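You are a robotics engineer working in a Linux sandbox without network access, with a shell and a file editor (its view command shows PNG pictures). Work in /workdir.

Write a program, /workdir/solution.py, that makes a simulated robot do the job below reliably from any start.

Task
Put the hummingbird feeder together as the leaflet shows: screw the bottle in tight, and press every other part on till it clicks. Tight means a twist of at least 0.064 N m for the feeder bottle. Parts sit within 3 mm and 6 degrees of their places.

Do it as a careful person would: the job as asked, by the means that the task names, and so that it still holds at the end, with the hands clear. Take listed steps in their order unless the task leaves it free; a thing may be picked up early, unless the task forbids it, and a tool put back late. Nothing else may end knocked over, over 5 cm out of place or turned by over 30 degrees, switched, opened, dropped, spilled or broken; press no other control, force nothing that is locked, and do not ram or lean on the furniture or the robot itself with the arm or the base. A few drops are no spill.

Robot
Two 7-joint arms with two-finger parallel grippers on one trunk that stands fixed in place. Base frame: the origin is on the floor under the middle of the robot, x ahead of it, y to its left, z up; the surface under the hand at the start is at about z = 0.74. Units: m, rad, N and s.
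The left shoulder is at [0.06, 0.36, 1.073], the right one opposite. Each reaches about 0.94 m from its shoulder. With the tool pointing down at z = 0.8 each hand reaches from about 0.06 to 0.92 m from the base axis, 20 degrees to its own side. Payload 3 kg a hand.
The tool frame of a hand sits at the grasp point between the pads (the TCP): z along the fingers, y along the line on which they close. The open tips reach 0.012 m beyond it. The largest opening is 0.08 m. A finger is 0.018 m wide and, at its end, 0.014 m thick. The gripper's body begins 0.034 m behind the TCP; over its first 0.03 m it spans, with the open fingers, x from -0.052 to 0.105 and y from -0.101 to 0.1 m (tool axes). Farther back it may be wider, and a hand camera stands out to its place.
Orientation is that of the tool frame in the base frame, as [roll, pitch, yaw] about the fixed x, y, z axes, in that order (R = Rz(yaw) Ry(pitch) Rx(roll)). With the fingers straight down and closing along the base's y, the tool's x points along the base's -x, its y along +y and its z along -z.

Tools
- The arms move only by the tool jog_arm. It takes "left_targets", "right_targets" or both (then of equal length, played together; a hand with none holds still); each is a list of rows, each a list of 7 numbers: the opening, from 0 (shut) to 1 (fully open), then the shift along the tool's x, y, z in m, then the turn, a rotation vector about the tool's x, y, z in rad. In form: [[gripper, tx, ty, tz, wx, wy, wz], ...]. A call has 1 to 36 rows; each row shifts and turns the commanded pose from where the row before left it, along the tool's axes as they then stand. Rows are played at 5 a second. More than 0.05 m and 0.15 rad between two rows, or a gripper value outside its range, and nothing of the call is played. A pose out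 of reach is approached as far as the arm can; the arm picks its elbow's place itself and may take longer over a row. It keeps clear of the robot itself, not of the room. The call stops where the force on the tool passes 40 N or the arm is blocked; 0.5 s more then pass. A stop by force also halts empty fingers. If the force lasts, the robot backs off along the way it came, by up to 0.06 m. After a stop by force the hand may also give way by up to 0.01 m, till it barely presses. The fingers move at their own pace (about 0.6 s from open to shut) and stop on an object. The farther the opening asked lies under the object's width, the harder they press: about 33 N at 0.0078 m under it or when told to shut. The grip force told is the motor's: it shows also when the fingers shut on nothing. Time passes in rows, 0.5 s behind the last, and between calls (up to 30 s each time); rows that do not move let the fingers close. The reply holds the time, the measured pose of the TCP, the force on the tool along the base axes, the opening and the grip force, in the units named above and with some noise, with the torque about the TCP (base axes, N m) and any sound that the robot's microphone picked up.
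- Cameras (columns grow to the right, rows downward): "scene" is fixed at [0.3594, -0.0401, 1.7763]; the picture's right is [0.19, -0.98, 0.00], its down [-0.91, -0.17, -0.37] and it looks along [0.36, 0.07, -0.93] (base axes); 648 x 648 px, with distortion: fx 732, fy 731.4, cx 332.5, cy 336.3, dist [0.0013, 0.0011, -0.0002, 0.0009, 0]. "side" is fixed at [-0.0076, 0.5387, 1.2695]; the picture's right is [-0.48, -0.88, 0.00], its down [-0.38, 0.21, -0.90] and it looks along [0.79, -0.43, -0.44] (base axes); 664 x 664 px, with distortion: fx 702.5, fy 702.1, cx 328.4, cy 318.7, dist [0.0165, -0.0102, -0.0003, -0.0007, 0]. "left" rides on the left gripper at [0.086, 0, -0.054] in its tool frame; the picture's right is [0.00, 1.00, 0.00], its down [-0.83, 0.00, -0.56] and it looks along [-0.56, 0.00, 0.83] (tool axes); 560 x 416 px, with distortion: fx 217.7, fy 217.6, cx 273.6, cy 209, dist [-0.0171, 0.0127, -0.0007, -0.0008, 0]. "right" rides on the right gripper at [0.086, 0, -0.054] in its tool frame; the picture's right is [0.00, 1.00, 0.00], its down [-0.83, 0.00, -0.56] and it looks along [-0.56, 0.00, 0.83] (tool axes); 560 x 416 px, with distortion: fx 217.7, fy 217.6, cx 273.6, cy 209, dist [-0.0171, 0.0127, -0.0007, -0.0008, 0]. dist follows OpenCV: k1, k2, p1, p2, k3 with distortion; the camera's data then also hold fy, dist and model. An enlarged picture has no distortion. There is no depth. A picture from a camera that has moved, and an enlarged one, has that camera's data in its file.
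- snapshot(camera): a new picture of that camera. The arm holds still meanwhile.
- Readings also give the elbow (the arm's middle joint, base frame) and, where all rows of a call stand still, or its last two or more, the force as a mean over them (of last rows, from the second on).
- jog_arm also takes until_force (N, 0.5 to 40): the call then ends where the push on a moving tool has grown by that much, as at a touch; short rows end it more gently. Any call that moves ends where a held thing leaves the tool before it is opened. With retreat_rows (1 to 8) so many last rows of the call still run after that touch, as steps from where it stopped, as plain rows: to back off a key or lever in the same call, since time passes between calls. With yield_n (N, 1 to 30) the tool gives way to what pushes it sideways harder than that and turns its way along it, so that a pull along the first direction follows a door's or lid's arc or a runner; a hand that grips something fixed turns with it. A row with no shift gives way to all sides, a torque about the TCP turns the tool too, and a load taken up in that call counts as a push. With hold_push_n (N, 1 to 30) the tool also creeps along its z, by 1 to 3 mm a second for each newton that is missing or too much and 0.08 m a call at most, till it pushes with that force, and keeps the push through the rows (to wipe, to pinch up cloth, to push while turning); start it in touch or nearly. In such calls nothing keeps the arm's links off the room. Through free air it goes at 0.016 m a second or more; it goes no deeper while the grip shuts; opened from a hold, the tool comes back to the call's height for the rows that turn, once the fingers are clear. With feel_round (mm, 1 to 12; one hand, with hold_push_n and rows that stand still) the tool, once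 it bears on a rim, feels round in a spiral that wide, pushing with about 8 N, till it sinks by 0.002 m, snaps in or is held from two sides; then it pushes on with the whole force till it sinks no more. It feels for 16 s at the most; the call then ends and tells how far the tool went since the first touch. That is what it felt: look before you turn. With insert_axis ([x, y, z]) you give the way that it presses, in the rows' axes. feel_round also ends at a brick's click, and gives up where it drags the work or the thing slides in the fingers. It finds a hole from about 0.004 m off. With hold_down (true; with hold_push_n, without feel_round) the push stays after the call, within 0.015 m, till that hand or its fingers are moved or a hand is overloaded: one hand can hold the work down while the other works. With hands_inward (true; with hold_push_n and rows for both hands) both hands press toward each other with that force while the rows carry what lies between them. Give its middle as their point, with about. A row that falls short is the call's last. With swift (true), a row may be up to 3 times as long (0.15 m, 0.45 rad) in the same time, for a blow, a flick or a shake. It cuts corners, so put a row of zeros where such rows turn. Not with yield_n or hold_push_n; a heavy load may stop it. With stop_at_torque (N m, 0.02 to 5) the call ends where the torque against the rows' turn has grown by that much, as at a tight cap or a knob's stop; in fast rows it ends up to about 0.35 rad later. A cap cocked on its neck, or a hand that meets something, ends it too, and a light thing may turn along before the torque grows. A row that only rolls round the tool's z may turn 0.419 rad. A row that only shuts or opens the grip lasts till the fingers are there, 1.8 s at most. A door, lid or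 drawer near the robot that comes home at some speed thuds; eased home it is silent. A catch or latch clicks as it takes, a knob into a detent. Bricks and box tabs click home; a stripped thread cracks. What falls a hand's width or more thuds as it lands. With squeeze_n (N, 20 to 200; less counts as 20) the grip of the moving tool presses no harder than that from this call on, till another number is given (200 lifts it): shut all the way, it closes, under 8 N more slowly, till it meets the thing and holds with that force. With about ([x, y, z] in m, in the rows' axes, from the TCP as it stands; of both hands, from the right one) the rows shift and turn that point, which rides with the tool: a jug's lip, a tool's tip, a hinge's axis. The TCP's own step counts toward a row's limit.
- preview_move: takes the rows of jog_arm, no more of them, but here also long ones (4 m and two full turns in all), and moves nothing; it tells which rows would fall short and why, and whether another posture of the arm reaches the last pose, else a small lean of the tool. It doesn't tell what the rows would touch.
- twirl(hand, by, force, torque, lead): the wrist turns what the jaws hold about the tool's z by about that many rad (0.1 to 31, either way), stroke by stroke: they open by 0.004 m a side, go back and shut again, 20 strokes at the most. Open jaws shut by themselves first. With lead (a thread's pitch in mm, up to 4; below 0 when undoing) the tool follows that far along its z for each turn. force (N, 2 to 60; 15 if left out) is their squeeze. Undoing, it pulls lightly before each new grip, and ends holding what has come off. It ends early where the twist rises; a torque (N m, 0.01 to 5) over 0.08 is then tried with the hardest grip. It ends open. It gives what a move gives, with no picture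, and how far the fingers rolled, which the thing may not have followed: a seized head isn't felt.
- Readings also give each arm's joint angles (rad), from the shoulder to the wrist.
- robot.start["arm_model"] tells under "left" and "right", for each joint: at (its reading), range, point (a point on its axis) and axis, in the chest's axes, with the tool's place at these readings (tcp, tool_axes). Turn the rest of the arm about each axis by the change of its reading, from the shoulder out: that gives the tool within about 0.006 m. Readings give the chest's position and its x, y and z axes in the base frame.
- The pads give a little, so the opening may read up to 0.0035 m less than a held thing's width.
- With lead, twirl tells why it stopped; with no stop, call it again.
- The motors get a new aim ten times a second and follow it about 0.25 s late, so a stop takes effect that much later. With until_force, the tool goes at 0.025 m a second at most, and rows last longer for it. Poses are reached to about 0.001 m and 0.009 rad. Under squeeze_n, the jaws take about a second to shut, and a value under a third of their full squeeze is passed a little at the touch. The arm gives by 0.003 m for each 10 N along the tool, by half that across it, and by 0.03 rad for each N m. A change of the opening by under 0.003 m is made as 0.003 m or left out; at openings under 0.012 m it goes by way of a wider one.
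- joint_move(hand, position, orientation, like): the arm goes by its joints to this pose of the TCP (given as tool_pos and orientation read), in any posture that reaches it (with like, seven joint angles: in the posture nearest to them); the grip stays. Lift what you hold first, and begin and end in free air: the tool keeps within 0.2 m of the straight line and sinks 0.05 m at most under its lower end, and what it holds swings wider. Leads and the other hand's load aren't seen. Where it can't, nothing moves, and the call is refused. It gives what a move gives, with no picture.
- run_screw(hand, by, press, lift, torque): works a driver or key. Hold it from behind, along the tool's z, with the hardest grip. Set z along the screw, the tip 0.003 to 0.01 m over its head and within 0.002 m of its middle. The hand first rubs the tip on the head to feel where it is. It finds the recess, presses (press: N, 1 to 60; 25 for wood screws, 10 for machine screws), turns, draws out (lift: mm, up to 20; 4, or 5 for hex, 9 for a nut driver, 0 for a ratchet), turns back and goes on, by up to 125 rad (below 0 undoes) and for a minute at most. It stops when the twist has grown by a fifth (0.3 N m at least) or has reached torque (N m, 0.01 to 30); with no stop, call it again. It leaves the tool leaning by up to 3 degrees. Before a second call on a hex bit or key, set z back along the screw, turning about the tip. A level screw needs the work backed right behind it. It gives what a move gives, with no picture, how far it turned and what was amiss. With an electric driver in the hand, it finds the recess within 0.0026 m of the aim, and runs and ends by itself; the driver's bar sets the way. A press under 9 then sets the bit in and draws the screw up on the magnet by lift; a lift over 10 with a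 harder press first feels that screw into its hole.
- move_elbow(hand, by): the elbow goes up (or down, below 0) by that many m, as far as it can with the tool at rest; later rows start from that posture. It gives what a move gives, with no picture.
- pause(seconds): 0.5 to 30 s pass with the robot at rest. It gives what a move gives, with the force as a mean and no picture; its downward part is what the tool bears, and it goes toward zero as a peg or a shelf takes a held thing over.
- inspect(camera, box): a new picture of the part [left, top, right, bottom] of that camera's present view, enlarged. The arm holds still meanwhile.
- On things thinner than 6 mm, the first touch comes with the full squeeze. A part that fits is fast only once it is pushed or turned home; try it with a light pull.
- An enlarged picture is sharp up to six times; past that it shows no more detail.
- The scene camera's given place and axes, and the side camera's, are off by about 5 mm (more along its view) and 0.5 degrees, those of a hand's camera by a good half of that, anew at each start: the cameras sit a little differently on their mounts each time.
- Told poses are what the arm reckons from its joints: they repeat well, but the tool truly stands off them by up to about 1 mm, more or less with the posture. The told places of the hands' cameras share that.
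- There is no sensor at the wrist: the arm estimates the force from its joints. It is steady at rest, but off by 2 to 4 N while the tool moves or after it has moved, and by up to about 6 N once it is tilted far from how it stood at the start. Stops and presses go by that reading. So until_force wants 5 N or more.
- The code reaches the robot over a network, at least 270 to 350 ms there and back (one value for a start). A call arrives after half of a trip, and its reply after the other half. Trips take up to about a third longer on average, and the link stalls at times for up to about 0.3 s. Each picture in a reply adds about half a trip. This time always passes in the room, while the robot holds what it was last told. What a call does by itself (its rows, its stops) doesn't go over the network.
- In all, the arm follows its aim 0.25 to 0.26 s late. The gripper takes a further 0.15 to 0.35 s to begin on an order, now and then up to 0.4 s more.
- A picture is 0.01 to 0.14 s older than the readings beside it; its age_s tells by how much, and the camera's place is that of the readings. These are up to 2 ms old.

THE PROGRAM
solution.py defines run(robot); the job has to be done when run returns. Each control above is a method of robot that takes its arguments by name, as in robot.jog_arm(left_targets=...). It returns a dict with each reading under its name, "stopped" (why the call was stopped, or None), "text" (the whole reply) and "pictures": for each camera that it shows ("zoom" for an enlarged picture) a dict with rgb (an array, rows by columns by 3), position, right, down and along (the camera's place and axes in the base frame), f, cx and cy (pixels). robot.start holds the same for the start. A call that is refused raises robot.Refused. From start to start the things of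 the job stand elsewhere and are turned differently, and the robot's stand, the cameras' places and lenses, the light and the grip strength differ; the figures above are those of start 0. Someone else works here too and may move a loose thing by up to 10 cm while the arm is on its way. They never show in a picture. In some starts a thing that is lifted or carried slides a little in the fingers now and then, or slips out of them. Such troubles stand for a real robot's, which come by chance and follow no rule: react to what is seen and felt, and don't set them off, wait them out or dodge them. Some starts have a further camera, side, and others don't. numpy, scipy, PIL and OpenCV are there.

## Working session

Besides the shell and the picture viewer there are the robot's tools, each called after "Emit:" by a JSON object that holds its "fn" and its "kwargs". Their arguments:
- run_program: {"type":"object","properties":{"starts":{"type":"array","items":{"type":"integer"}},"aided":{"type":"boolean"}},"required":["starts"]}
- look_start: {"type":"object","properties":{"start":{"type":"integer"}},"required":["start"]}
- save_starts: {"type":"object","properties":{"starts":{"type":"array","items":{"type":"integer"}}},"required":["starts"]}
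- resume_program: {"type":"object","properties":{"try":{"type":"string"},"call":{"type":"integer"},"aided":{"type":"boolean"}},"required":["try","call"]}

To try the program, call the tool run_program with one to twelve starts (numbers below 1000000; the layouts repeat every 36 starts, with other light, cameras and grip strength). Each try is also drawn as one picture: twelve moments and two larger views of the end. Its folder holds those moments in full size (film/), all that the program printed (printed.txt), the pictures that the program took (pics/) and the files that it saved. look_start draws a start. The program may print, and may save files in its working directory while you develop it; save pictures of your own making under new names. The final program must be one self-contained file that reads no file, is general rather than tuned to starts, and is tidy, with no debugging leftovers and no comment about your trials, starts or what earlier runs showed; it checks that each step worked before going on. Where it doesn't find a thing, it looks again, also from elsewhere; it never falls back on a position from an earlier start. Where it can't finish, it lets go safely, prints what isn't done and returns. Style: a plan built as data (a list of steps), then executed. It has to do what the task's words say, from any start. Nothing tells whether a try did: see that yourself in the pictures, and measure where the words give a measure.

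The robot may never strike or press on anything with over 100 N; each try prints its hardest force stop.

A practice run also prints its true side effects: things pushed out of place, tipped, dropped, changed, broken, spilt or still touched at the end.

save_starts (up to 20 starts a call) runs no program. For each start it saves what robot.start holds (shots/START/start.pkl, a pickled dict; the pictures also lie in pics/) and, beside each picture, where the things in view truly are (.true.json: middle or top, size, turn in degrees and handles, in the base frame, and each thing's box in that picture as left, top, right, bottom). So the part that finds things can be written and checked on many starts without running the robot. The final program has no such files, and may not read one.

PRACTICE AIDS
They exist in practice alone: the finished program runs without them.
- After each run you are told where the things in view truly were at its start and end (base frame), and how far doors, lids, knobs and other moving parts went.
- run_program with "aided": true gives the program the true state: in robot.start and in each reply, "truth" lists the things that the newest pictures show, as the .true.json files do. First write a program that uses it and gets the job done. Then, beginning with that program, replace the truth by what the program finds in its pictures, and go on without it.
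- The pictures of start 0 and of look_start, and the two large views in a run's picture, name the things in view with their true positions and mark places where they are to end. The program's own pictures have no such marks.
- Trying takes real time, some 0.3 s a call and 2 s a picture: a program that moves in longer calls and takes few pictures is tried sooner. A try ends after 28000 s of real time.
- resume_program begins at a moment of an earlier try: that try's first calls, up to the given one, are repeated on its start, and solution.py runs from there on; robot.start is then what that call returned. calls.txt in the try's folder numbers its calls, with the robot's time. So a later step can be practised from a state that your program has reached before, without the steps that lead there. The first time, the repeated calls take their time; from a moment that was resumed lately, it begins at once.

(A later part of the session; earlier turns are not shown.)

```bash
cd /workdir; cat src/c_arm.py src/d_bench.py src/d_stray.py
```

```text
# ---------------------------------------------------------------- the arms

WIDEST = 0.08
DOWNWARD = pose(turn=(0, np.pi, 0))


def hand_pose(place, yaw=0.0, lean=(0, 0)):
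    """The tool pointing down, turned by yaw (at 0 its camera faces ahead), then swung toward lean, by its length."""
    return pose(place, (lean[1], -lean[0], 0)) @ pose(turn=(0, 0, yaw)) @ DOWNWARD


def hand_yaw(tool):
    return np.arctan2(-tool[..., 1, 0] - tool[..., 0, 1], tool[..., 1, 1] - tool[..., 0, 0])


def hand_lean(tool):
    return polar(np.pi - slant(tool), heading(tool[:, 2]))[:2]


def points_level(tool):
    return slant(tool) < 2.25


def as_row(step):
    return (*step[:3, 3], *Rotation.from_matrix(step[:3, :3]).as_rotvec())


class Arm:
    """One arm with its gripper and camera. What it holds is its load, posed in the tool frame."""

    def __init__(self, robot, name):
        self.robot, self.name = robot, name
        self.side = 1 if name == 'left' else -1
        self.shoulder = np.add(robot.start['chest position'], robot.start['arm_model'][name]['point'][1])
        self.rest = hand_pose((0.55, 0.38 * self.side, 1.08))
        self.read(robot.start)
        self.opening, self.load, self.held_gap = WIDEST, None, 0.0
        self.calibrated = self.clicked = False
        picture = robot.start['pictures'][name]
        camera = pose(picture['position'])
        camera[:3, :3] = Rotation.from_matrix(np.c_[picture['right'], picture['down'], picture['along']]).as_matrix()
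        self.eye = Eye(np.linalg.inv(self.tool) @ camera, table_tint(picture['rgb']))

    def read(self, reply):
        turn = Rotation.from_euler('xyz', reply[f'{self.name}_orientation']).as_rotvec()
        self.tool = pose(reply[f'{self.name}_tool_pos'], turn)
        self.gap = reply[f'{self.name}_finger_gap']
        self.twist = reply[f'{self.name}_joint angles'][2]

    def call(self, control, **arguments):
        try:
            return getattr(self.robot, control)(**arguments)
        except self.robot.Refused as refusal:
            raise Setback(f'{control} was refused: {refusal}') from refusal

    def heed(self, reply):
        """Reads the reply to a move, with what was heard and whether the load is still there."""
        self.read(reply)
        for sound in re.findall('snap|click|pop', reply['text'].partition('heard')[2]):
            self.clicked = sound != 'pop'
        if self.load and self.gap < self.held_gap - 0.008:
            lost, self.load = self.load.moved(self.tool), None
            raise Setback(f'the {lost.kind.name} slipped out of the fingers', lost)

    def bearing(self, places):
        return heading(np.moveaxis(places[..., :2] - self.shoulder[:2], -1, 0))

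    def spin(self, tools):
        """How far the wrist is turned from the middle of its range."""
        return wrap(hand_yaw(tools) - self.bearing(tools[..., :3, 3]) + self.side * np.pi / 4)

    def strain(self, tools):
        """0 for an easy pose, more toward the ends of the arm's reach and the wrist's turn, inf beyond them."""
        axis = tools[..., :3, 2]
        wrist = tools[..., :3, 3] - 0.207 * axis - self.shoulder
        along = np.sum(wrist * axis, -1)
        stretch = np.hypot(length(wrist - along[..., None] * axis) - 0.088, along)
        spin = np.abs(self.spin(tools))
        strain = ramp(stretch, 0.62, 0.705) ** 2 + 2 * ramp(stretch, 0.705, 0.717) + 0.4 * ramp(spin, 1.0, 2.6) ** 2
        strain += ramp(-self.side * np.cross(wrist, axis)[..., 2] / length(wrist), 0.1, 0.5)    # the elbow swings out
        return np.where((stretch < 0.717) & (stretch > 0.26) & (spin < 2.6), strain, np.inf)

    def rows(self, stations, step=0.04):
        """Rows for jog_arm that lead through these poses, turning the way that the wrist can."""
        poses = [self.tool]
        for end in stations:
            begin = poses[-1]
            turn = self.spin(end) - self.spin(begin) + wrap(self.bearing(end[:3, 3]) - self.bearing(begin[:3, 3]))
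            shift, swing = end[:3, 3] - begin[:3, 3], hand_lean(end) - hand_lean(begin)
            count = int(max(length(shift) / step, np.hypot(turn, length(swing)) / 0.115)) + 1
            poses += [hand_pose(begin[:3, 3] + shift * t, hand_yaw(begin) + turn * t, hand_lean(begin) + swing * t)
                      for t in np.arange(1, count + 1) / count]
        return [as_row(np.linalg.inv(a) @ b) for a, b in zip(poses, poses[1:])]

    def targets(self, rows):
        return {f'{self.name}_targets': [[self.opening / WIDEST, *map(float, row)] for row in rows]}

    def jog(self, rows=(), rest=0, **options):
        """Plays rows, then that many that stand still, and returns the last reply."""
        rows = [*rows, *[(0,) * 6] * rest]
        for first in range(0, len(rows), 36):
            reply = self.call('jog_arm', **self.targets(rows[first:first + 36]), **options)
            self.heed(reply)
            if reply['stopped']:
                break
        return reply

    def play(self, rows, rest=2, **options):
        stopped = self.jog(rows, rest, **options)['stopped']
        if stopped:
            raise Setback(f'the {self.name} arm {stopped}')

    def move(self, *stations, step=0.04, **options):
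        self.play(self.rows(stations, step), **options)

    def swing_to(self, goal):
        """Goes to a pose by its joints, into the posture with the elbow up."""
        wrist = (1.7, 1, -2.5) if points_level(goal) else (0, 1, self.side * self.spin(goal) - np.pi / 4)
        like = (-self.side * self.bearing(goal[:3, 3]), 0.5, 0, 1.9, *wrist)
        orientation = Rotation.from_matrix(goal[:3, :3]).as_euler('xyz')
        self.heed(self.call('joint_move', hand=self.name, position=goal[:3, 3].tolist(),
                            orientation=orientation.tolist(), like=np.array(like).tolist()))

    def reaches(self, *stations):
        """Whether the robot finds that the arm can follow this way."""
        rows = self.rows(stations)
        stride = -(-len(rows) // 36)
        joined = []
        for first in range(0, len(rows), stride):
            step = np.linalg.multi_dot([np.eye(4), *(pose(row[:3], row[3:]) for row in rows[first:first + stride])])
            joined.append(as_row(step))
        try:
            return 'every row is in reach' in self.call('preview_move', **self.targets(joined))['text']
        except Setback:
            return False

    def set_fingers(self, opening):
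        self.opening = min(opening, WIDEST)
        self.jog(rest=1)

    def close_on(self, kind):
        self.set_fingers(0)
        self.held_gap = self.gap
        if not 0.4 * kind.waist < self.gap < kind.waist + 0.004:
            raise Setback(f'the fingers did not close on the {kind.name}')

    def touch(self, goal, beyond=0.004):
        """Goes toward a pose, and a little lower, till something is felt. Returns how far over it; inf for no touch."""
        stopped = self.jog(self.rows([shifted(goal, -beyond * UP)], 0.002), rest=2, until_force=6)['stopped']
        return self.tool[2, 3] - goal[2, 3] if stopped else np.inf

    def press(self, last_step=0.001):
        """Presses down, harder and harder, till a click is heard. A longer last step presses a little harder still."""
        for force in (10, 18, 25, 30):
            if not self.clicked:
                self.jog(rest=6, hold_push_n=force)
        if not self.clicked:
            self.jog(self.rows([shifted(self.tool, -0.014 * UP)], last_step), until_force=37)

    def look(self):
        picture = self.call('snapshot', camera=self.name)['pictures'][self.name]
        return View(picture, self.eye, self.tool, self.gap, self.load)


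# ---------------------------------------------------------------- what is where

PALM = np.vstack((box(np.linspace(-0.035, 0.035, 8), np.linspace(-0.102, 0.102, 21), (-0.034,)),
                  box((-0.035, 0.035), np.linspace(-0.102, 0.102, 11), (-0.06, -0.1)),
                  box(np.linspace(0.065, 0.105, 5), (-0.02, -0.007, 0.007, 0.02), (-0.044,)),
                  box((0.115,), (-0.02, 0, 0.02), (-0.06, -0.08)),
                  lathe([(60, -120), (75, -170), (75, -250)], 16)))
FOREARM = box((0.05, 0.09, 0.13, 0.17), np.linspace(-0.08, 0.08, 7), (-0.07,))


def finger_points(gap):
    return np.array([(x, side * (gap / 2 + share * thick), z) for side in (-1, 1)
                     for z, thick in ((0.012, 0.014), (-0.007, 0.017), (-0.02, 0.023))
                     for x in np.linspace(-0.009, 0.009, 4) for share in np.linspace(0, 1, 4)])


def carried(frames, points):
    """The points as each of many frames holds them."""
    return np.einsum('nij,pj->npi', frames[:, :3, :3], points) + frames[:, None, :3, 3]


def relief(things):
    """A map of how high the things stand."""
    heights = np.zeros(GRID.shape[:2], np.float32)
    for piece in sorted((piece for thing in things for piece in thing.pieces()), key=lambda p: p[:, 2].max()):
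        fill_hull(heights, (piece[:, 1::-1] - CORNER[::-1]) / CELL, float(piece[:, 2].max()))
    return heights


class Bench:
    """What is known of the table: its top, what rises behind it, the loose things and the parts on the dish."""

    def __init__(self):
        self.things, self.fitted = [], []
        self.hazards = []       # parts that lie anyhow and wait to be set right
        self.margin = self.backdrop = self.leeway = self.site = None

    def all(self, kind):
        return sorted((t for t in self.things if t.kind is kind), key=lambda t: -t.sightings)

    def due(self, kind):
        return kind.count - sum(part.kind is kind for part in self.fitted)

    def missing(self, kinds=KINDS):
        return [kind for kind in kinds if len(self.all(kind)) < self.due(kind)]

    def centre(self):
        return np.mean([thing.xy for thing in self.things] or GRID[self.margin > 0], 0)

    def lookouts(self):
        return GRID[::64, ::64][self.margin[::64, ::64] > 0.02]

    def drop(self, thing):
        self.things = [t for t in self.things if t is not thing]

    def standing(self, without=()):
        return [thing for thing in self.things + self.hazards if thing not in without]

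    def chart(self, sights):
        """Maps the table top. What ends it, as seen from the robot, is taken to rise steeply."""
        bare, seen = sum(s.bare * 1 for s in sights), sum(s.seen * 1 for s in sights)
        top = cv2.morphologyEx((bare > 0.45 * seen).astype(np.uint8), cv2.MORPH_OPEN, disc(0.008))
        self.margin = room_inside(convex_patch(largest_patch(top)))
        for sight in sights:
            self.note(sight)
        top |= (room_inside(relief(self.things) == 0) < 0.04) & (bare > 0) | (relief(self.things) > 0)
        top = largest_patch(cv2.morphologyEx(top, cv2.MORPH_CLOSE, disc(0.025))) & (self.margin > 0)
        top = ~largest_patch(~top)
        self.margin = room_inside(top)
        radius, sector = length(GRID), ((heading(np.moveaxis(GRID, -1, 0)) + np.pi) / 0.01).astype(int)
        near, far = np.full((2, sector.max() + 1), np.inf)
        np.minimum.at(near, sector[top], radius[top])
        beyond = ~top & (radius > near[sector] + 0.08)
        np.minimum.at(far, sector[beyond], radius[beyond])
        depth = radius - far[sector]
        self.backdrop = np.where(depth > 0, TABLE + 2 * depth, 0).astype(np.float32)
        self.leeway = room_inside(top | ~beyond & np.isfinite(near[sector]))

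    def inland(self, xy):
        """The nearest place where the hand can turn all round, clear of whatever stands at the table's back and ends."""
        places = np.vstack(([xy], GRID[::4, ::4].reshape(-1, 2)))
        places = places[self.leeway[cells(places)] > 0.125]
        return places[np.argmin(length(places - xy))]

    def note(self, sight, measured=None, but=None):
        """Takes in what a view shows: things that are new, that have moved or that are gone."""
        self.things = [thing for thing in self.things if thing is measured or not sight.lacks(thing)]
        for new in sight.things([kind for kind in KINDS if self.due(kind) and kind is not but], self.fitted):
            same = [t for t in self.all(new.kind) if length(t.xy - new.xy) < 2 * new.kind.radius + 0.006]
            covered = any(t.kind.radius > new.kind.radius > length(t.xy - new.xy) - t.kind.radius + 0.009
                          for t in self.things if new.kind is not BOTTLE)
            if same and measured not in same:
                self.update(same[0], new.pose, new.doubt)
            elif not same and not covered and self.margin[cells(new.xy)] > 0.012:
                self.things.append(new)

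    @staticmethod
    def update(thing, frame, doubt):
        """Gives a thing a newly seen pose, unless the old one was surer and still agrees."""
        new = thing.at(frame)
        frame = new.settled()
        thing.sightings += 1
        if doubt <= thing.doubt or length(new.xy - thing.xy) > doubt + thing.doubt:
            if thing.kind is DISH:
                frame = upright(new.xy, thing.yaw + wrap(new.yaw - thing.yaw, QUARTER))
            thing.pose, thing.doubt = frame, doubt

    def risk(self, arm, tools, gap, target=None, without=(), least=0.0025):
        """For each tool pose: 0 if the hand is well clear of everything, more if it is close, inf if it would touch."""
        ground = np.maximum(self.backdrop, TABLE)
        others = np.maximum(relief(self.standing((target, *without))), ground)
        everything = np.maximum(relief(self.standing(without)), ground)
        wrists = tools[:, :3, 3] - 0.207 * tools[:, :3, 2]
        forearms = np.array([upright(w, arm.bearing(w) + np.pi, w[2]) for w in wrists])
        fingers = carried(tools, finger_points(gap))
        body = np.hstack((carried(tools, PALM), carried(forearms, FOREARM)))
        risk = np.zeros(len(tools))
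        for spare, price in ((least, np.inf), (0.0025, 2), (0.0075, 0.6), (0.0125, 0.3), (0.02, 0.15)):
            touches = np.any(fingers[..., 2] < cv2.dilate(others, disc(spare))[cells(fingers)] + 0.0005, 1)
            wider = cv2.dilate(everything, disc(spare + 0.005))
            touches |= np.any(body[..., 2] < wider[cells(body)] + min(0.6 * spare, 0.004), 1)
            risk[touches] += price
        return risk

    def room(self, without=()):
        """For each cell, how far it is to the nearest thing or to the place that is kept for the dish."""
        free = relief(self.standing(without)) == 0
        if self.site is not None:
            free &= length(GRID - self.site) > DISH.radius + 0.005
        return room_inside(free)


def grip_across(frame, along, tilt, roll=0.0, side=np.pi):
    """A grip on a lying part, that far from its foot: the fingers tilted toward the foot and rolled about the part."""
    axes = pose(apply(frame, (0, 0, along)), heading(-frame[:, 2]) * UP) @ pose(turn=(roll, 0, 0))
    return axes @ pose(0.004 * UP, (0, -tilt, 0)) @ pose(turn=side * UP) @ DOWNWARD


def grips(thing):
    """The tool poses that grip a part."""
    kind = thing.shape()
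    if thing.lies:
        return np.array([grip_across(thing.pose, along, tilt, roll, side) for along in (0.018, 0.064, 0.09, 0.118)
                         for side in (0, np.pi) for roll in (0, -0.17, 0.17, -0.33, 0.33)
                         for tilt in np.radians((-30, -20, -10, 0, 10, 20, 30))])
    yaws = np.radians(np.arange(0, 360, 15))
    if thing.kind is FLOWER:
        yaws = thing.yaw + QUARTER + np.arange(10) * kind.period / 2
    if thing.kind is COVER or thing.fitted:
        yaws = thing.yaw + np.radians([a + b for a in (45, 135, 225, 315) for b in (-15, 0, 15)])
    tools = []
    for tilt in np.radians((0, -7, 7, -14, 14, -21, 21, -28, -35, -42, -46)):
        centre = apply(thing.pose, (0, 0, kind.ledge + 0.012 * np.cos(tilt) + 0.009 * abs(np.sin(tilt))))
        short = 0.25 * kind.waist * (tilt < -0.75)      # at the end of the reach, the pads' far corners will do
        tools += [hand_pose(centre + polar(short, yaw), yaw, polar(tilt, yaw)[:2]) for yaw in yaws]
    return np.array(tools)


TILTS = np.radians((0, -7, 7, -14, 14, -21, 21, -28, -35, -42, -49))     # that the hand can have at the table


def setting_tilt(axis):
    """The tilt of the hand that brings this axis, given in the tool frame, upright."""
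    return np.arctan2(-axis[..., 0], -axis[..., 2])


def stray_grips(thing):
    """Grips on a part that lies anyhow, with their costs: best across its axis, and so that it can be stood up."""
    if thing.kind is BOTTLE:
        tools = grips(thing)
        return tools, 5 * length(tools[:, :2, 3] - thing.xy) + 2.5 * np.arccos(np.clip(-tools[:, 2, 2], -1, 1))
    centre, axis = apply(thing.pose, (thing.kind.ledge + 0.008) * UP), thing.pose[:3, 2]
    tools = np.array([hand_pose(centre + polar(aside, yaw, rise), yaw, polar(tilt, yaw)[:2])
                      for tilt in TILTS for yaw in heading(axis) + np.radians(np.arange(0, 360, 15))
                      for rise in (0.004, 0.007, 0.01, 0.0135) for aside in (0, 0.005, -0.005)])
    held = axis @ tools[:, :3, :3]
    tilt = setting_tilt(held)
    costs = 6 * np.abs(held[:, 1]) + 200 * length(tools[:, :3, 3] - centre) + np.arccos(np.clip(-tools[:, 2, 2], -1, 1))
    return tools, costs + 1.2 * np.abs(tilt) + 5 * np.abs(tilt - np.clip(tilt, TILTS.min(), TILTS.max()))


def upending_grips(frame):
    """The grips on the lying bottle from which the hand can stand it on its neck, which its camera then sees."""
    return np.array([grip_across(frame, 0.118, tilt) for tilt in np.radians((30, 25, 20))])


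# ---------------------------------------------------------------- finding a part that lies anyhow

def colours_of(kind):
    return (kind.colour, *{CAP: ['yellow'], BOTTLE: ['white']}.get(kind, ()))


def coloured(view, colour):
    """The pixels of a colour, in shade and in glare too."""
    r, b, light = np.moveaxis(view.tints, -1, 0)
    match = COLOURS[colour](r, b, light) > 0.5
    if colour == 'yellow':      # in the shade of red things, the table looks dark yellow
        match &= light > -1.1
    if colour == 'white':       # in the shade it takes on the table's green; in glare it is only bluer than the table
        blue = view.rgb[..., 2]
        bluer = (blue > cv2.medianBlur(blue.astype(np.uint8), 121) + 9.0) & (blue > 0.92 * view.rgb[..., 1])
        match = np.where(view.rgb[..., 1] > 246, bluer, match | (r > 0.055) & (r < 0.35) & (b > -0.15))
    return cv2.medianBlur(match.astype(np.uint8), 5 if colour == 'white' else 1)


def evidence(view, kind, known):
    """For each pixel: 1 for a colour of the part that no known thing accounts for, below 0 where the part is not."""
    parts = [Thing(t.kind, t.pose) for t in known] + [part.moved(t.pose) for t in known for part in t.fitted]
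    hidden = view.covers(piece for part in parts for piece in part.pieces())
    against = np.where(view.rgb.min(-1) > 245, 0, np.where(hidden, -0.3, -1))
    maps = []
    for colour in colours_of(kind)[:1 + (kind is CAP)]:
        alike = view.covers(piece for part in parts if colour in colours_of(part.kind) for piece in part.pieces())
        maps.append(np.where(coloured(view, colour), 1 - cv2.dilate(alike, np.ones((5, 5))), against))
    return (np.max(maps, 0) * view.clear).astype(np.float32)


def near_dots(view):
    """For each pixel: 1 on a dark dot, such as the hole in a peg of the cover, and less farther from one."""
    light = view.tints[..., 2]
    around = [cv2.erode(light, cv2.circle(np.zeros((11, 11), np.uint8), (5, 5), radius, 1)) for radius in (3, 4, 5)]
    dots = (np.max(around, 0) - light > 0.3) & view.clear
    return 1 / (1 + cv2.distanceTransform(np.uint8(~dots), cv2.DIST_L2, 3) / 8)


SOCKET = np.array([[polar(radius, k * np.pi / 6, 0.0005) for k in range(12)] for radius in (0.0078, 0.0035)])


def socket_shows(view, frame):
    """Above 0 if a small part's foot faces the camera and its socket shows dark there, below 0 if it does not show."""
    sight = frame[:3, 3] - view.origin
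    rim, hollow = sample(view.tints, view.project(apply(frame, SOCKET)))[..., 2]
    contrast = np.clip(rim - hollow, -0.1, 0.6)
    return ramp(frame[:3, 2] @ sight / length(sight), 0.1, 0.4) * (contrast.mean() - contrast.std() - 0.1)


class Traces:
    """What some views of a place show of a part that is not accounted for."""

    def __init__(self, views, kind, known):
        self.views, self.kind = views, kind
        self.maps = [evidence(view, kind, known) for view in views]
        self.dots = [near_dots(view) for view in views]
        self.ground = np.maximum(relief(known), TABLE)

    def spot(self, region):
        """The middle of the largest patch of space, close over a region of the table, that the evidence speaks for."""
        heights = TABLE + np.arange(0.004, 0.2, 0.005)
        ceiling = cv2.dilate(self.ground, disc(0.02)) + min(2 * self.kind.radius + 0.005, 0.06)
        inside = region[::2, ::2] & (heights[:, None, None] < ceiling[::2, ::2])
        level, row, column = np.nonzero(inside)
        points = np.c_[GRID[2 * row, 2 * column], heights[level]]
        votes = np.zeros(inside.shape)
        for view, image in zip(self.views, self.maps):
            pixels = view.project(points)
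            votes[inside] += view.shows(pixels) * ndimage.map_coordinates(cv2.blur(image, (3, 3)), pixels.T[::-1], order=1)
        labels = ndimage.label(votes > 0.8)[0][inside]
        weights = np.maximum(votes[inside] - 0.5, 0) ** 3 * (labels > 0)
        weights *= labels == np.argmax(np.bincount(labels, weights, 1))
        return weights @ points[:, :2] / weights.sum() if weights.sum() > 8 else None

    def support(self, frame):
        """How well the evidence bears out the part in this pose, and nothing more of its colour round it: up to 1."""
        kind, shares = self.kind, []
        pieces = kind.outline + kind.filling
        points, breaks = apply(frame, np.vstack(pieces)), np.cumsum([len(piece) for piece in pieces])[:-1]
        pegs = apply(frame, [polar(SEAT_RADIUS, k * QUARTER, PEG_HOLES) for k in range(4)])
        for view, image, dots in zip(self.views, self.maps, self.dots):
            pixels = view.project(points)
            scale = view.focal[0] / length(points.mean(0) - view.origin)
            ends = (pixels.min(0) - 0.008 * scale, pixels.max(0) + 0.008 * scale)
            low, high = (np.clip(end, 0, view.size - 1).astype(int) for end in ends)
            patch = image[low[1]:high[1] + 1, low[0]:high[0] + 1]
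            drawn = np.zeros(patch.shape, np.uint8)
            for index, piece in list(enumerate(np.split(pixels - low, breaks)))[::-1]:
                fill_hull(drawn, piece, 1 + (index < len(kind.outline)))
            gain = patch[drawn == 2].sum() + np.maximum(patch[drawn == 1], -0.15 if kind is CAP else -1).sum()
            gain -= np.maximum(patch[drawn == 0], 0).sum()
            shares.append(gain / scale ** 2 / (np.pi * kind.radius * max(kind.radius, 0.6 * kind.height)))
            if kind is COVER:
                shares[-1] = shares[-1] / 2 + ndimage.map_coordinates(dots, view.project(pegs).T[::-1], order=1).mean()
            if kind in (FLOWER, GUARD):
                shares[-1] += socket_shows(view, frame)
        return np.mean(shares)

    def pose(self, xy, likely_axis):
        """The pose about here that the evidence bears out best, and its support.

        Outlines hardly tell a part's top from its foot, so poses are preferred in which it rests on the ground
        without toppling, and with its axis as is likely.
        """
        kind = self.kind
        hull = np.vstack([piece * (k, k, 1) for piece in kind.outline for k in (0.3, 0.5, 0.75)]
                         + [*kind.outline, *kind.filling])
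        ground = cv2.erode(self.ground, disc(CELL))

        def dropped(x, y, sunk, foot, tilt, spin):
            frame = tipped(kind, (*(xy + (x, y)), 0), foot, tilt, spin)
            points = apply(frame, hull)
            return shifted(frame, (np.maximum(ground[cells(points)] - sunk, TABLE) - points[:, 2]).max() * UP)

        def misfit(x):
            frames = [dropped(*x[:4], x[4] + sway, x[5]) for sway in (0, -0.2, 0.2)]
            heights = [apply(frame, 0.4 * kind.height * UP)[2] for frame in frames]
            topples = np.clip((heights[0] - min(heights)) / 0.001, 0, 1) * (kind is not COVER)
            return 0.15 * topples + 8 * x[2] - 0.04 * frames[0][:3, 2] @ likely_axis - self.support(frames[0])

        play = 0.012 + 0.07 * (kind in (COVER, BOTTLE))
        spin = (0, 1.3 * kind.period * (kind in (COVER, FLOWER)))
        tilts = [(0, 0.6)] if kind is COVER else [(0, 1.9), (1.9, np.pi)]
        found = [differential_evolution(misfit, [(-play, play), (-play, play), (0, 0.016), feet, tilt, spin],
                                        popsize=12 if kind is COVER else 8, maxiter=60, polish=False, seed=0)
                 for tilt in tilts for feet in ((0, 2.3), (2.1, 4.4), (4.2, 6.5))]
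        frame = dropped(*min(found, key=lambda result: result.fun).x)
        return frame, self.support(frame)
```

```bash
cd /workdir; cat src/e_hands.py
```

```text
# ---------------------------------------------------------------- handling parts

EASY_REACH = 0.72       # from a shoulder, for work on the dish
PLUMB_REACH = 0.77      # from a shoulder, with the fingers straight down


def opening_for(thing):
    return thing.shape().waist + (0.016 if thing.kind is BOTTLE else 0.01)


def angle_between(a, b):
    return np.arccos(np.clip((np.einsum('...ij,...ij', a[..., :3, :3], b[..., :3, :3]) - 1) / 2, -1, 1))


class Hands:
    """Looking, reaching, picking up and putting down, with either arm."""

    def __init__(self, robot):
        self.arms = [Arm(robot, 'left'), Arm(robot, 'right')]
        self.bench = Bench()

    # getting about

    def route(self, arm, goal):
        """Up, across over whatever is near the way, and down."""
        body = np.vstack((finger_points(arm.gap), PALM, *(arm.load.pieces() if arm.load else ())))
        hang = max(tool[2, 3] - apply(tool, body)[:, 2].min() for tool in (arm.tool, goal))
        way = np.linspace(arm.tool[:2, 3], goal[:2, 3], 20)
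        tops = [piece[:, 2].max() for thing in self.bench.things for piece in thing.pieces()
                if length(way - thing.xy).min() < thing.kind.radius + 0.2]
        cruise = max([TABLE + 0.02, *tops]) + hang + 0.012
        return [at_height(tool, max(cruise, tool[2, 3])) for tool in (arm.tool, goal)] + [goal]

    def cross(self, arm, goal):
        """Follows the route to a pose. The upper arm twists as the hand goes about; an empty one is untwisted first."""
        if abs(arm.twist) > 0.3 and not arm.load:
            arm.move(shifted(self.route(arm, goal)[0], 0.03 * UP))
            arm.swing_to(arm.tool)
        arm.move(*self.route(arm, goal))

    def park(self, arm):
        if length(arm.tool[:3, 3] - arm.rest[:3, 3]) > 0.02:
            self.cross(arm, arm.rest)

    def give_way(self, arm):
        self.park(self.arms[self.arms[0] is arm])

    def travel(self, arm, goal):
        self.give_way(arm)
        self.cross(arm, goal)

    @staticmethod
    def swinging_pose(arm, xy):
        """The pose, high up and drawn in, from which the hand swings to point level, and back to it."""
        return hand_pose(polar(0.58, arm.bearing(xy), 1.05) + (*arm.shoulder[:2], 0), arm.bearing(xy) - 2.5 * arm.side)

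    def point_down(self, arm):
        if points_level(arm.tool):
            goal = self.swinging_pose(arm, arm.tool[:2, 3])
            arm.move(at_height(arm.tool, goal[2, 3]), placed(arm.tool, goal[:3, 3]))
            arm.swing_to(goal)

    def easiest(self, arm, tools, costs, tries=6):
        """The cheapest of these tool poses that the arm can get to, with its index; None if there is none."""
        self.give_way(arm)
        costs = costs + arm.strain(tools) + 0.12 * angle_between(tools, arm.tool)
        for index in np.argsort(costs)[:tries]:
            if np.isfinite(costs[index]) and arm.reaches(*self.route(arm, tools[index])):
                return index
        return None

    def near(self, xy, reach):
        """The arms that have this place within that distance, the nearer first."""
        arms = sorted(self.arms, key=lambda arm: length(arm.shoulder[:2] - xy))
        return [arm for arm in arms if length(arm.shoulder[:2] - xy) <= reach]

    # looking

    def survey(self):
        """Looks over the table from above, with both hands, and maps it."""
        sights = []
        for arm in self.arms:
            for x, y, yaw in ((0.54, 0.06, -0.1), (0.54, 0.34, 0.0), (0.44, 0.34, 1.1))[::arm.side]:
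                yaw *= arm.side
                self.travel(arm, hand_pose((x, y * arm.side, 1.05), yaw, (-0.2 * np.cos(yaw), 0)))
                sights.append(Sight(arm.look()))
        self.bench.things = []
        self.bench.chart(sights)
        self.search(KINDS)

    def search(self, kinds, around=None):
        """Looks from other places and sides till all loose things of these kinds are found."""
        beside = [bottle.xy + polar(0.06, k * QUARTER)[:2] for bottle in self.bench.all(BOTTLE) for k in range(4)]
        spots = [*self.bench.lookouts(), *beside]
        here = self.bench.centre() if around is None else around
        for index, xy in enumerate([here, *sorted(spots, key=lambda spot: length(spot - here))[:20]]):
            if not self.bench.missing(kinds):
                return
            self.view_from_above(self.near(xy, np.inf)[0], xy, (0, 1.2, -1.2)[index % 3])

    def view_from_above(self, arm, xy, turn=0.0):
        turns = np.array([0, 1.2, -1.2])
        place = self.bench.inland(self.drawn_in(arm, xy))
        tools = np.array([hand_pose((*place, 1.0), arm.bearing(xy) + option) for option in turns])
        choice = self.easiest(arm, tools, self.bench.risk(arm, tools, WIDEST) + np.abs(turns - turn))
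        if choice is not None:
            self.travel(arm, tools[choice])
            self.bench.note(Sight(arm.look()))

    def find(self, kind):
        """The loose things of a kind, looked for again if need be."""
        if not self.bench.all(kind):
            self.search([kind])
        if not self.bench.all(kind):
            raise Setback(f'no {kind.name} is in sight', Thing(kind, upright(self.bench.centre())))
        return self.bench.all(kind)[:self.bench.due(kind)]

    @staticmethod
    def drawn_in(arm, xy, reach=EASY_REACH):
        return arm.shoulder[:2] + polar(np.clip(length(xy - arm.shoulder[:2]), 0.36, reach), arm.bearing(xy))[:2]

    def identify(self, arm, thing, view):
        """Measures a thing in a near view. If it is not there, or not upright, it counts as lost."""
        frame, support = measure(view, thing)
        if support < (0.6 if thing.kind in (DISH, BOTTLE) else 0.75):
            thing.doubt = 0.01
            self.bench.note(Sight(view))
            frame, support = measure(view, thing)
        if support < 0.5:
            self.bench.drop(thing)
            raise Setback(f'the {thing.kind.name} is not as it was', thing)
        self.bench.update(thing, frame, 0.0)
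        thing.doubt = 0.001
        if thing not in self.bench.things:
            self.bench.things.append(thing)

    def views_round(self, arm, xy, stances):
        """Views of a place from several sides: for each a turn of the hand and its height, higher if need be."""
        views, places = [], [self.bench.inland(self.drawn_in(arm, xy, reach)) for reach in (0.75, 0.7)]
        for turn, z in stances:
            tools = np.array([hand_pose((*place, z + rise), arm.bearing(xy) + turn * arm.side)
                              for rise in (0, 0.06, 0.12) for place in places])
            choice = self.easiest(arm, tools, self.bench.risk(arm, tools, WIDEST) + np.arange(len(tools)))
            if choice is not None:
                arm.opening = WIDEST
                self.travel(arm, tools[choice])
                views.append(arm.look())
        return views

    def calibrate(self, arm):
        """Finds how a hand's camera sits on its mount, from views of a large part all round."""
        if arm.calibrated:
            return
        target = min(self.find(DISH)[:1] + self.bench.all(COVER)[:1], key=lambda t: length(t.xy - arm.shoulder[:2]))
        views = self.views_round(arm, target.xy, ((1.3, 0.87), (0, 0.91), (-1.3, 0.87), (-2.6, 0.9), (0, 0.86)))
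        if len(views) < 3:
            raise Setback(f'the {arm.name} hand cannot look at the {target.kind.name} from enough sides')
        self.bench.note(Sight(views[-1]))
        frame, support, mount = fit(views, target, search=0.012, calibrate=True)
        if support < 0.7:
            raise Setback(f'the {arm.name} camera could not be checked against the {target.kind.name}')
        arm.eye.mount, arm.calibrated = mount, True
        self.bench.update(target, frame, 0.001)

    def inspect(self, arm, thing):
        """Goes over a thing to measure it."""
        place = (*self.drawn_in(arm, thing.xy, PLUMB_REACH), thing.middle[2] + thing.kind.height / 2 + 0.07)
        tools = np.array([hand_pose(place, arm.bearing(thing.xy) + turn) for turn in (0, 0.8, -0.8)])
        choice = self.easiest(arm, tools, self.bench.risk(arm, tools, WIDEST))
        if choice is None:
            raise Setback(f'no view of the {thing.kind.name}')
        self.travel(arm, tools[choice])
        self.identify(arm, thing, arm.look())

    # picking up

    def grip_costs(self, arm, thing, tools, lean, without=()):
        tilt = np.pi - np.arccos(np.clip(tools[:, 2, 2], -1, 1))
        costs = self.bench.risk(arm, tools, opening_for(thing), thing, without) + arm.strain(tools)
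        costs += 5 * length(tools[:, :2, 3] - thing.xy)
        return np.where(tilt <= lean + 0.01, costs + 2.5 * tilt, np.inf)

    def can_grip(self, thing, arms, lean=np.inf, without=(), tools=None):
        """The arm that grips a thing best, leaning no more than that; None if none can."""
        tools = grips(thing) if tools is None else tools
        costs = [self.grip_costs(arm, thing, tools, lean, without).min() for arm in arms]
        return arms[np.argmin(costs)] if np.isfinite(costs).any() else None

    def pick(self, arm, thing, lean=np.inf, options=grips):
        """Looks at a thing from just over it, grips it and lifts it."""
        def choose():
            tools = options(thing)
            choice = self.easiest(arm, tools, self.grip_costs(arm, thing, tools, lean) - np.minimum(arm.strain(tools), 9))
            if choice is None:
                raise Setback(f'no way to grip the {thing.kind.name}')
            return tools[choice]

        self.calibrate(arm)
        arm.opening = WIDEST
        standoff = 0.06 if thing.kind.height < 0.1 and thing.kind.radius < 0.03 else 0.09
        for _ in range(3):
            lookout = shifted(choose(), standoff * UP)
            self.travel(arm, lookout)
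            view = arm.look()
            self.identify(arm, thing, view)
            self.bench.note(Sight(view), thing)
            grip = choose()
            if length(grip[:2, 3] - lookout[:2, 3]) < 0.03:
                break
        self.lift(arm, thing, grip, opening_for(thing))

    def lift(self, arm, thing, grip, opening):
        arm.opening = opening
        top = max(piece[:, 2].max() for piece in thing.pieces())
        above = at_height(grip, max(top + 0.018, grip[2, 3] + 0.01))
        nearby = angle_between(grip, arm.tool) < 0.1 and length(grip[:2, 3] - arm.tool[:2, 3]) < 0.03
        arm.move(*[above] if nearby else self.route(arm, above))
        arm.jog(arm.rows([grip], 0.005), rest=2, until_force=10)
        if arm.tool[2, 3] > grip[2, 3] + 0.004:
            raise Setback(f'the fingers met something on the way to the {thing.kind.name}')
        arm.close_on(thing.shape())
        arm.load = thing.moved(np.linalg.inv(arm.tool))
        arm.load.pose[1, 3] -= arm.load.middle[1]
        self.bench.drop(thing)
        arm.move(shifted(arm.tool, 0.035 * UP), step=0.015)

    def check_load(self, arm, view):
        """Measures how the load sits in the fingers, as it may have slid."""
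        def from_guess(shift, play):
            guess = arm.load.moved(view.tool @ pose(shift))
            return fit([view], guess, play, view.tool[:3, :3], 0.004, held=True)

        frame, support = from_guess((0, 0, 0), (0.001, 0.0005, 0.001, 0.005, 0.015, 0.1))
        slid = best_of(from_guess((x, 0, z), (0.002, 0.0005, 0.003, 0.005, 0.08, 0.15))
                       for x, z in ((0, 0), (0, 0.004), (0, 0.008), (-0.004, 0), (0.004, 0)))
        if slid[1] > support + 0.08:
            frame, support = slid
        if support < 0.4:
            raise Setback(f'the {arm.load.kind.name} has shifted in the fingers')
        arm.load.pose = np.linalg.inv(view.tool) @ (turn_to_pegs(view, frame) if arm.load.kind is COVER else frame)

    # putting down

    def holds(self, arm, frames):
        """The tool poses that bring the load into these poses, and the risk of each."""
        tools = frames @ np.linalg.inv(arm.load.pose)
        return tools, self.bench.risk(arm, tools, opening_for(arm.load))

    def free_poses(self, kind, resting, merit):
        """A part's resting pose, turned and moved to clear table, with the costs; merit rates for what is to come."""
        spots = GRID[::8, ::8][self.bench.margin[::8, ::8] > kind.radius + 0.02]
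        turned = [pose(turn=yaw * UP) @ resting for yaw in np.arange(12) * np.pi / 6]
        frames = np.tile(turned, (len(spots), 1, 1))
        frames[:, :2, 3] += np.repeat(spots, len(turned), 0)
        corners = np.vstack(kind.outline)
        footprint = cells(carried(frames, np.vstack([corners[::len(corners) // 30] * (k, k, 1) for k in (0, 0.5, 1)])))
        room = np.minimum(self.bench.room(), self.bench.margin + 0.01)[footprint].min(1)
        costs = np.where(room > 0.02, 20 * np.maximum(0.07 - room, 0), np.inf) + merit(frames)
        return frames, costs + 30 * np.maximum(0.125 - self.bench.leeway[cells(frames[:, :2, 3])], 0)

    def put_down(self, arm, frames, costs):
        """Sets the load down in the best of these poses."""
        kind = arm.load.kind
        costs = costs + 3 * length(frames[:, :2, 3] - arm.tool[:2, 3])
        best = np.argsort(costs + arm.strain(frames @ np.linalg.inv(arm.load.pose)))[:300]
        tools, risk = self.holds(arm, frames[best])
        choice = self.easiest(arm, tools, costs[best] + risk, 12)
        if choice is None:
            raise Setback(f'no place to put the {kind.name}')
        self.travel(arm, shifted(tools[choice], 0.025 * UP))
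        if arm.touch(tools[choice], beyond=0.012) > 0.012:
            raise Setback(f'the {kind.name} did not come down on the table')
        self.bench.things.append(replace(arm.load, pose=frames[best][choice], doubt=0.004))
        self.let_go(arm)

    def let_go(self, arm, rise=0.05):
        arm.load = None
        if arm.opening == 0:
            arm.set_fingers(arm.gap + 0.012)
        arm.move(shifted(arm.tool, rise * UP), step=0.015)

    def handy(self, frames):
        """Rates poses by how easily an arm that works on the dish takes a part from there."""
        arms = self.near(self.bench.site, EASY_REACH + 0.03) or self.arms
        reach = np.min([np.abs(length(frames[:, :2, 3] - arm.shoulder[:2]) - 0.58) for arm in arms], 0)
        return 30 * np.maximum(reach - 0.12, 0) + 8 * np.maximum(0.2 - length(frames[:, :2, 3] - self.bench.site), 0)

    def upendable(self, frames):
        """Rates poses of the lying bottle by how easily it is stood on the peg from there."""
        arm = self.near(self.find(PEG)[0].xy, np.inf)[0]
        sample_pose = lying((0, 0), 0)
        strain = arm.strain(frames @ np.linalg.inv(sample_pose) @ upending_grips(sample_pose)[1])
        return 3 * np.minimum(strain, 3)

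    def make_grippable(self, thing):
        """Returns an arm that can grip the thing, after moving a neighbour if that is in the way."""
        arm = self.can_grip(thing, self.arms)
        neighbours = sorted((t for t in self.bench.things if t is not thing and t.kind not in (DISH, PEG)),
                            key=lambda t: length(t.xy - thing.xy))[:3]
        for neighbour in neighbours if arm is None else ():
            if self.can_grip(thing, self.arms, without=[neighbour]) and self.can_grip(neighbour, self.arms):
                self.shift(neighbour)
                return self.can_grip(thing, self.arms)
        return arm

    def shift(self, thing):
        """Moves a loose part to a clear and handy place."""
        arm = self.make_grippable(thing)
        if arm is None:
            nearest = self.near(thing.xy, np.inf)[0]
            self.calibrate(nearest)
            self.inspect(nearest, thing)
            arm = self.make_grippable(thing)
        if arm is None:
            raise Setback(f'the {thing.kind.name} is out of reach')
        self.pick(arm, thing)
        self.put_aside(arm)

    def put_aside(self, arm):
        """Sets the load on clear table, as near upright as the hand can tilt, or the bottle back on the peg."""
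        load = arm.load
        if load.kind is not BOTTLE:
            tool = hand_pose((0, 0, 0), 0, (np.clip(setting_tilt(load.pose[:3, 2]), TILTS.min(), TILTS.max()), 0))
            fingers = finger_points(opening_for(load)) - 0.0015 * tool[2, :3]
            lowest = apply(tool, np.vstack((fingers, *load.pieces())))[:, 2].min()
            resting = shifted(tool @ load.pose, (TABLE - lowest) * UP)
            return self.put_down(arm, *self.free_poses(load.kind, resting, self.handy))
        if slant(load.pose) < 2.6:
            return self.put_down(arm, *self.free_poses(BOTTLE, lying((0, 0), 0), self.upendable))
        frames = self.poses_on_peg()
        choice = self.easiest(arm, *self.holds(arm, frames))
        if choice is None:
            raise Setback('the bottle cannot be brought over the draining peg')
        self.put_on_peg(arm, frames[choice])

    def poses_on_peg(self):
        peg = self.find(PEG)[0]
        return np.array([upright(peg.xy, yaw, TABLE + ON_PEG) for yaw in np.radians(np.arange(0, 360, 10))])

    def put_on_peg(self, arm, frame):
        """Stands the bottle that the hand holds on the draining peg, neck down."""
        self.travel(arm, shifted(frame @ np.linalg.inv(arm.load.pose), 0.05 * UP))
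        self.check_load(arm, arm.look())
        goal = frame @ np.linalg.inv(arm.load.pose)
        for offset in (0, 0.004, -0.004, 0.008, -0.008):
            aim = shifted(goal, polar(offset, hand_yaw(goal)))
            arm.move(at_height(arm.tool, aim[2, 3] + 0.042), shifted(aim, 0.042 * UP), step=0.01)
            arm.move(shifted(aim, 0.036 * UP), step=0.01)
            if arm.touch(aim, beyond=0.008) < 0.008:
                self.bench.things.append(Thing(BOTTLE, frame, 0.003, 9))
                arm.load = None
                arm.set_fingers(WIDEST)
                return arm.move(arm.tool @ pose((0, 0, -0.06)), step=0.015)
        raise Setback('the bottle did not slide over the draining peg')
```

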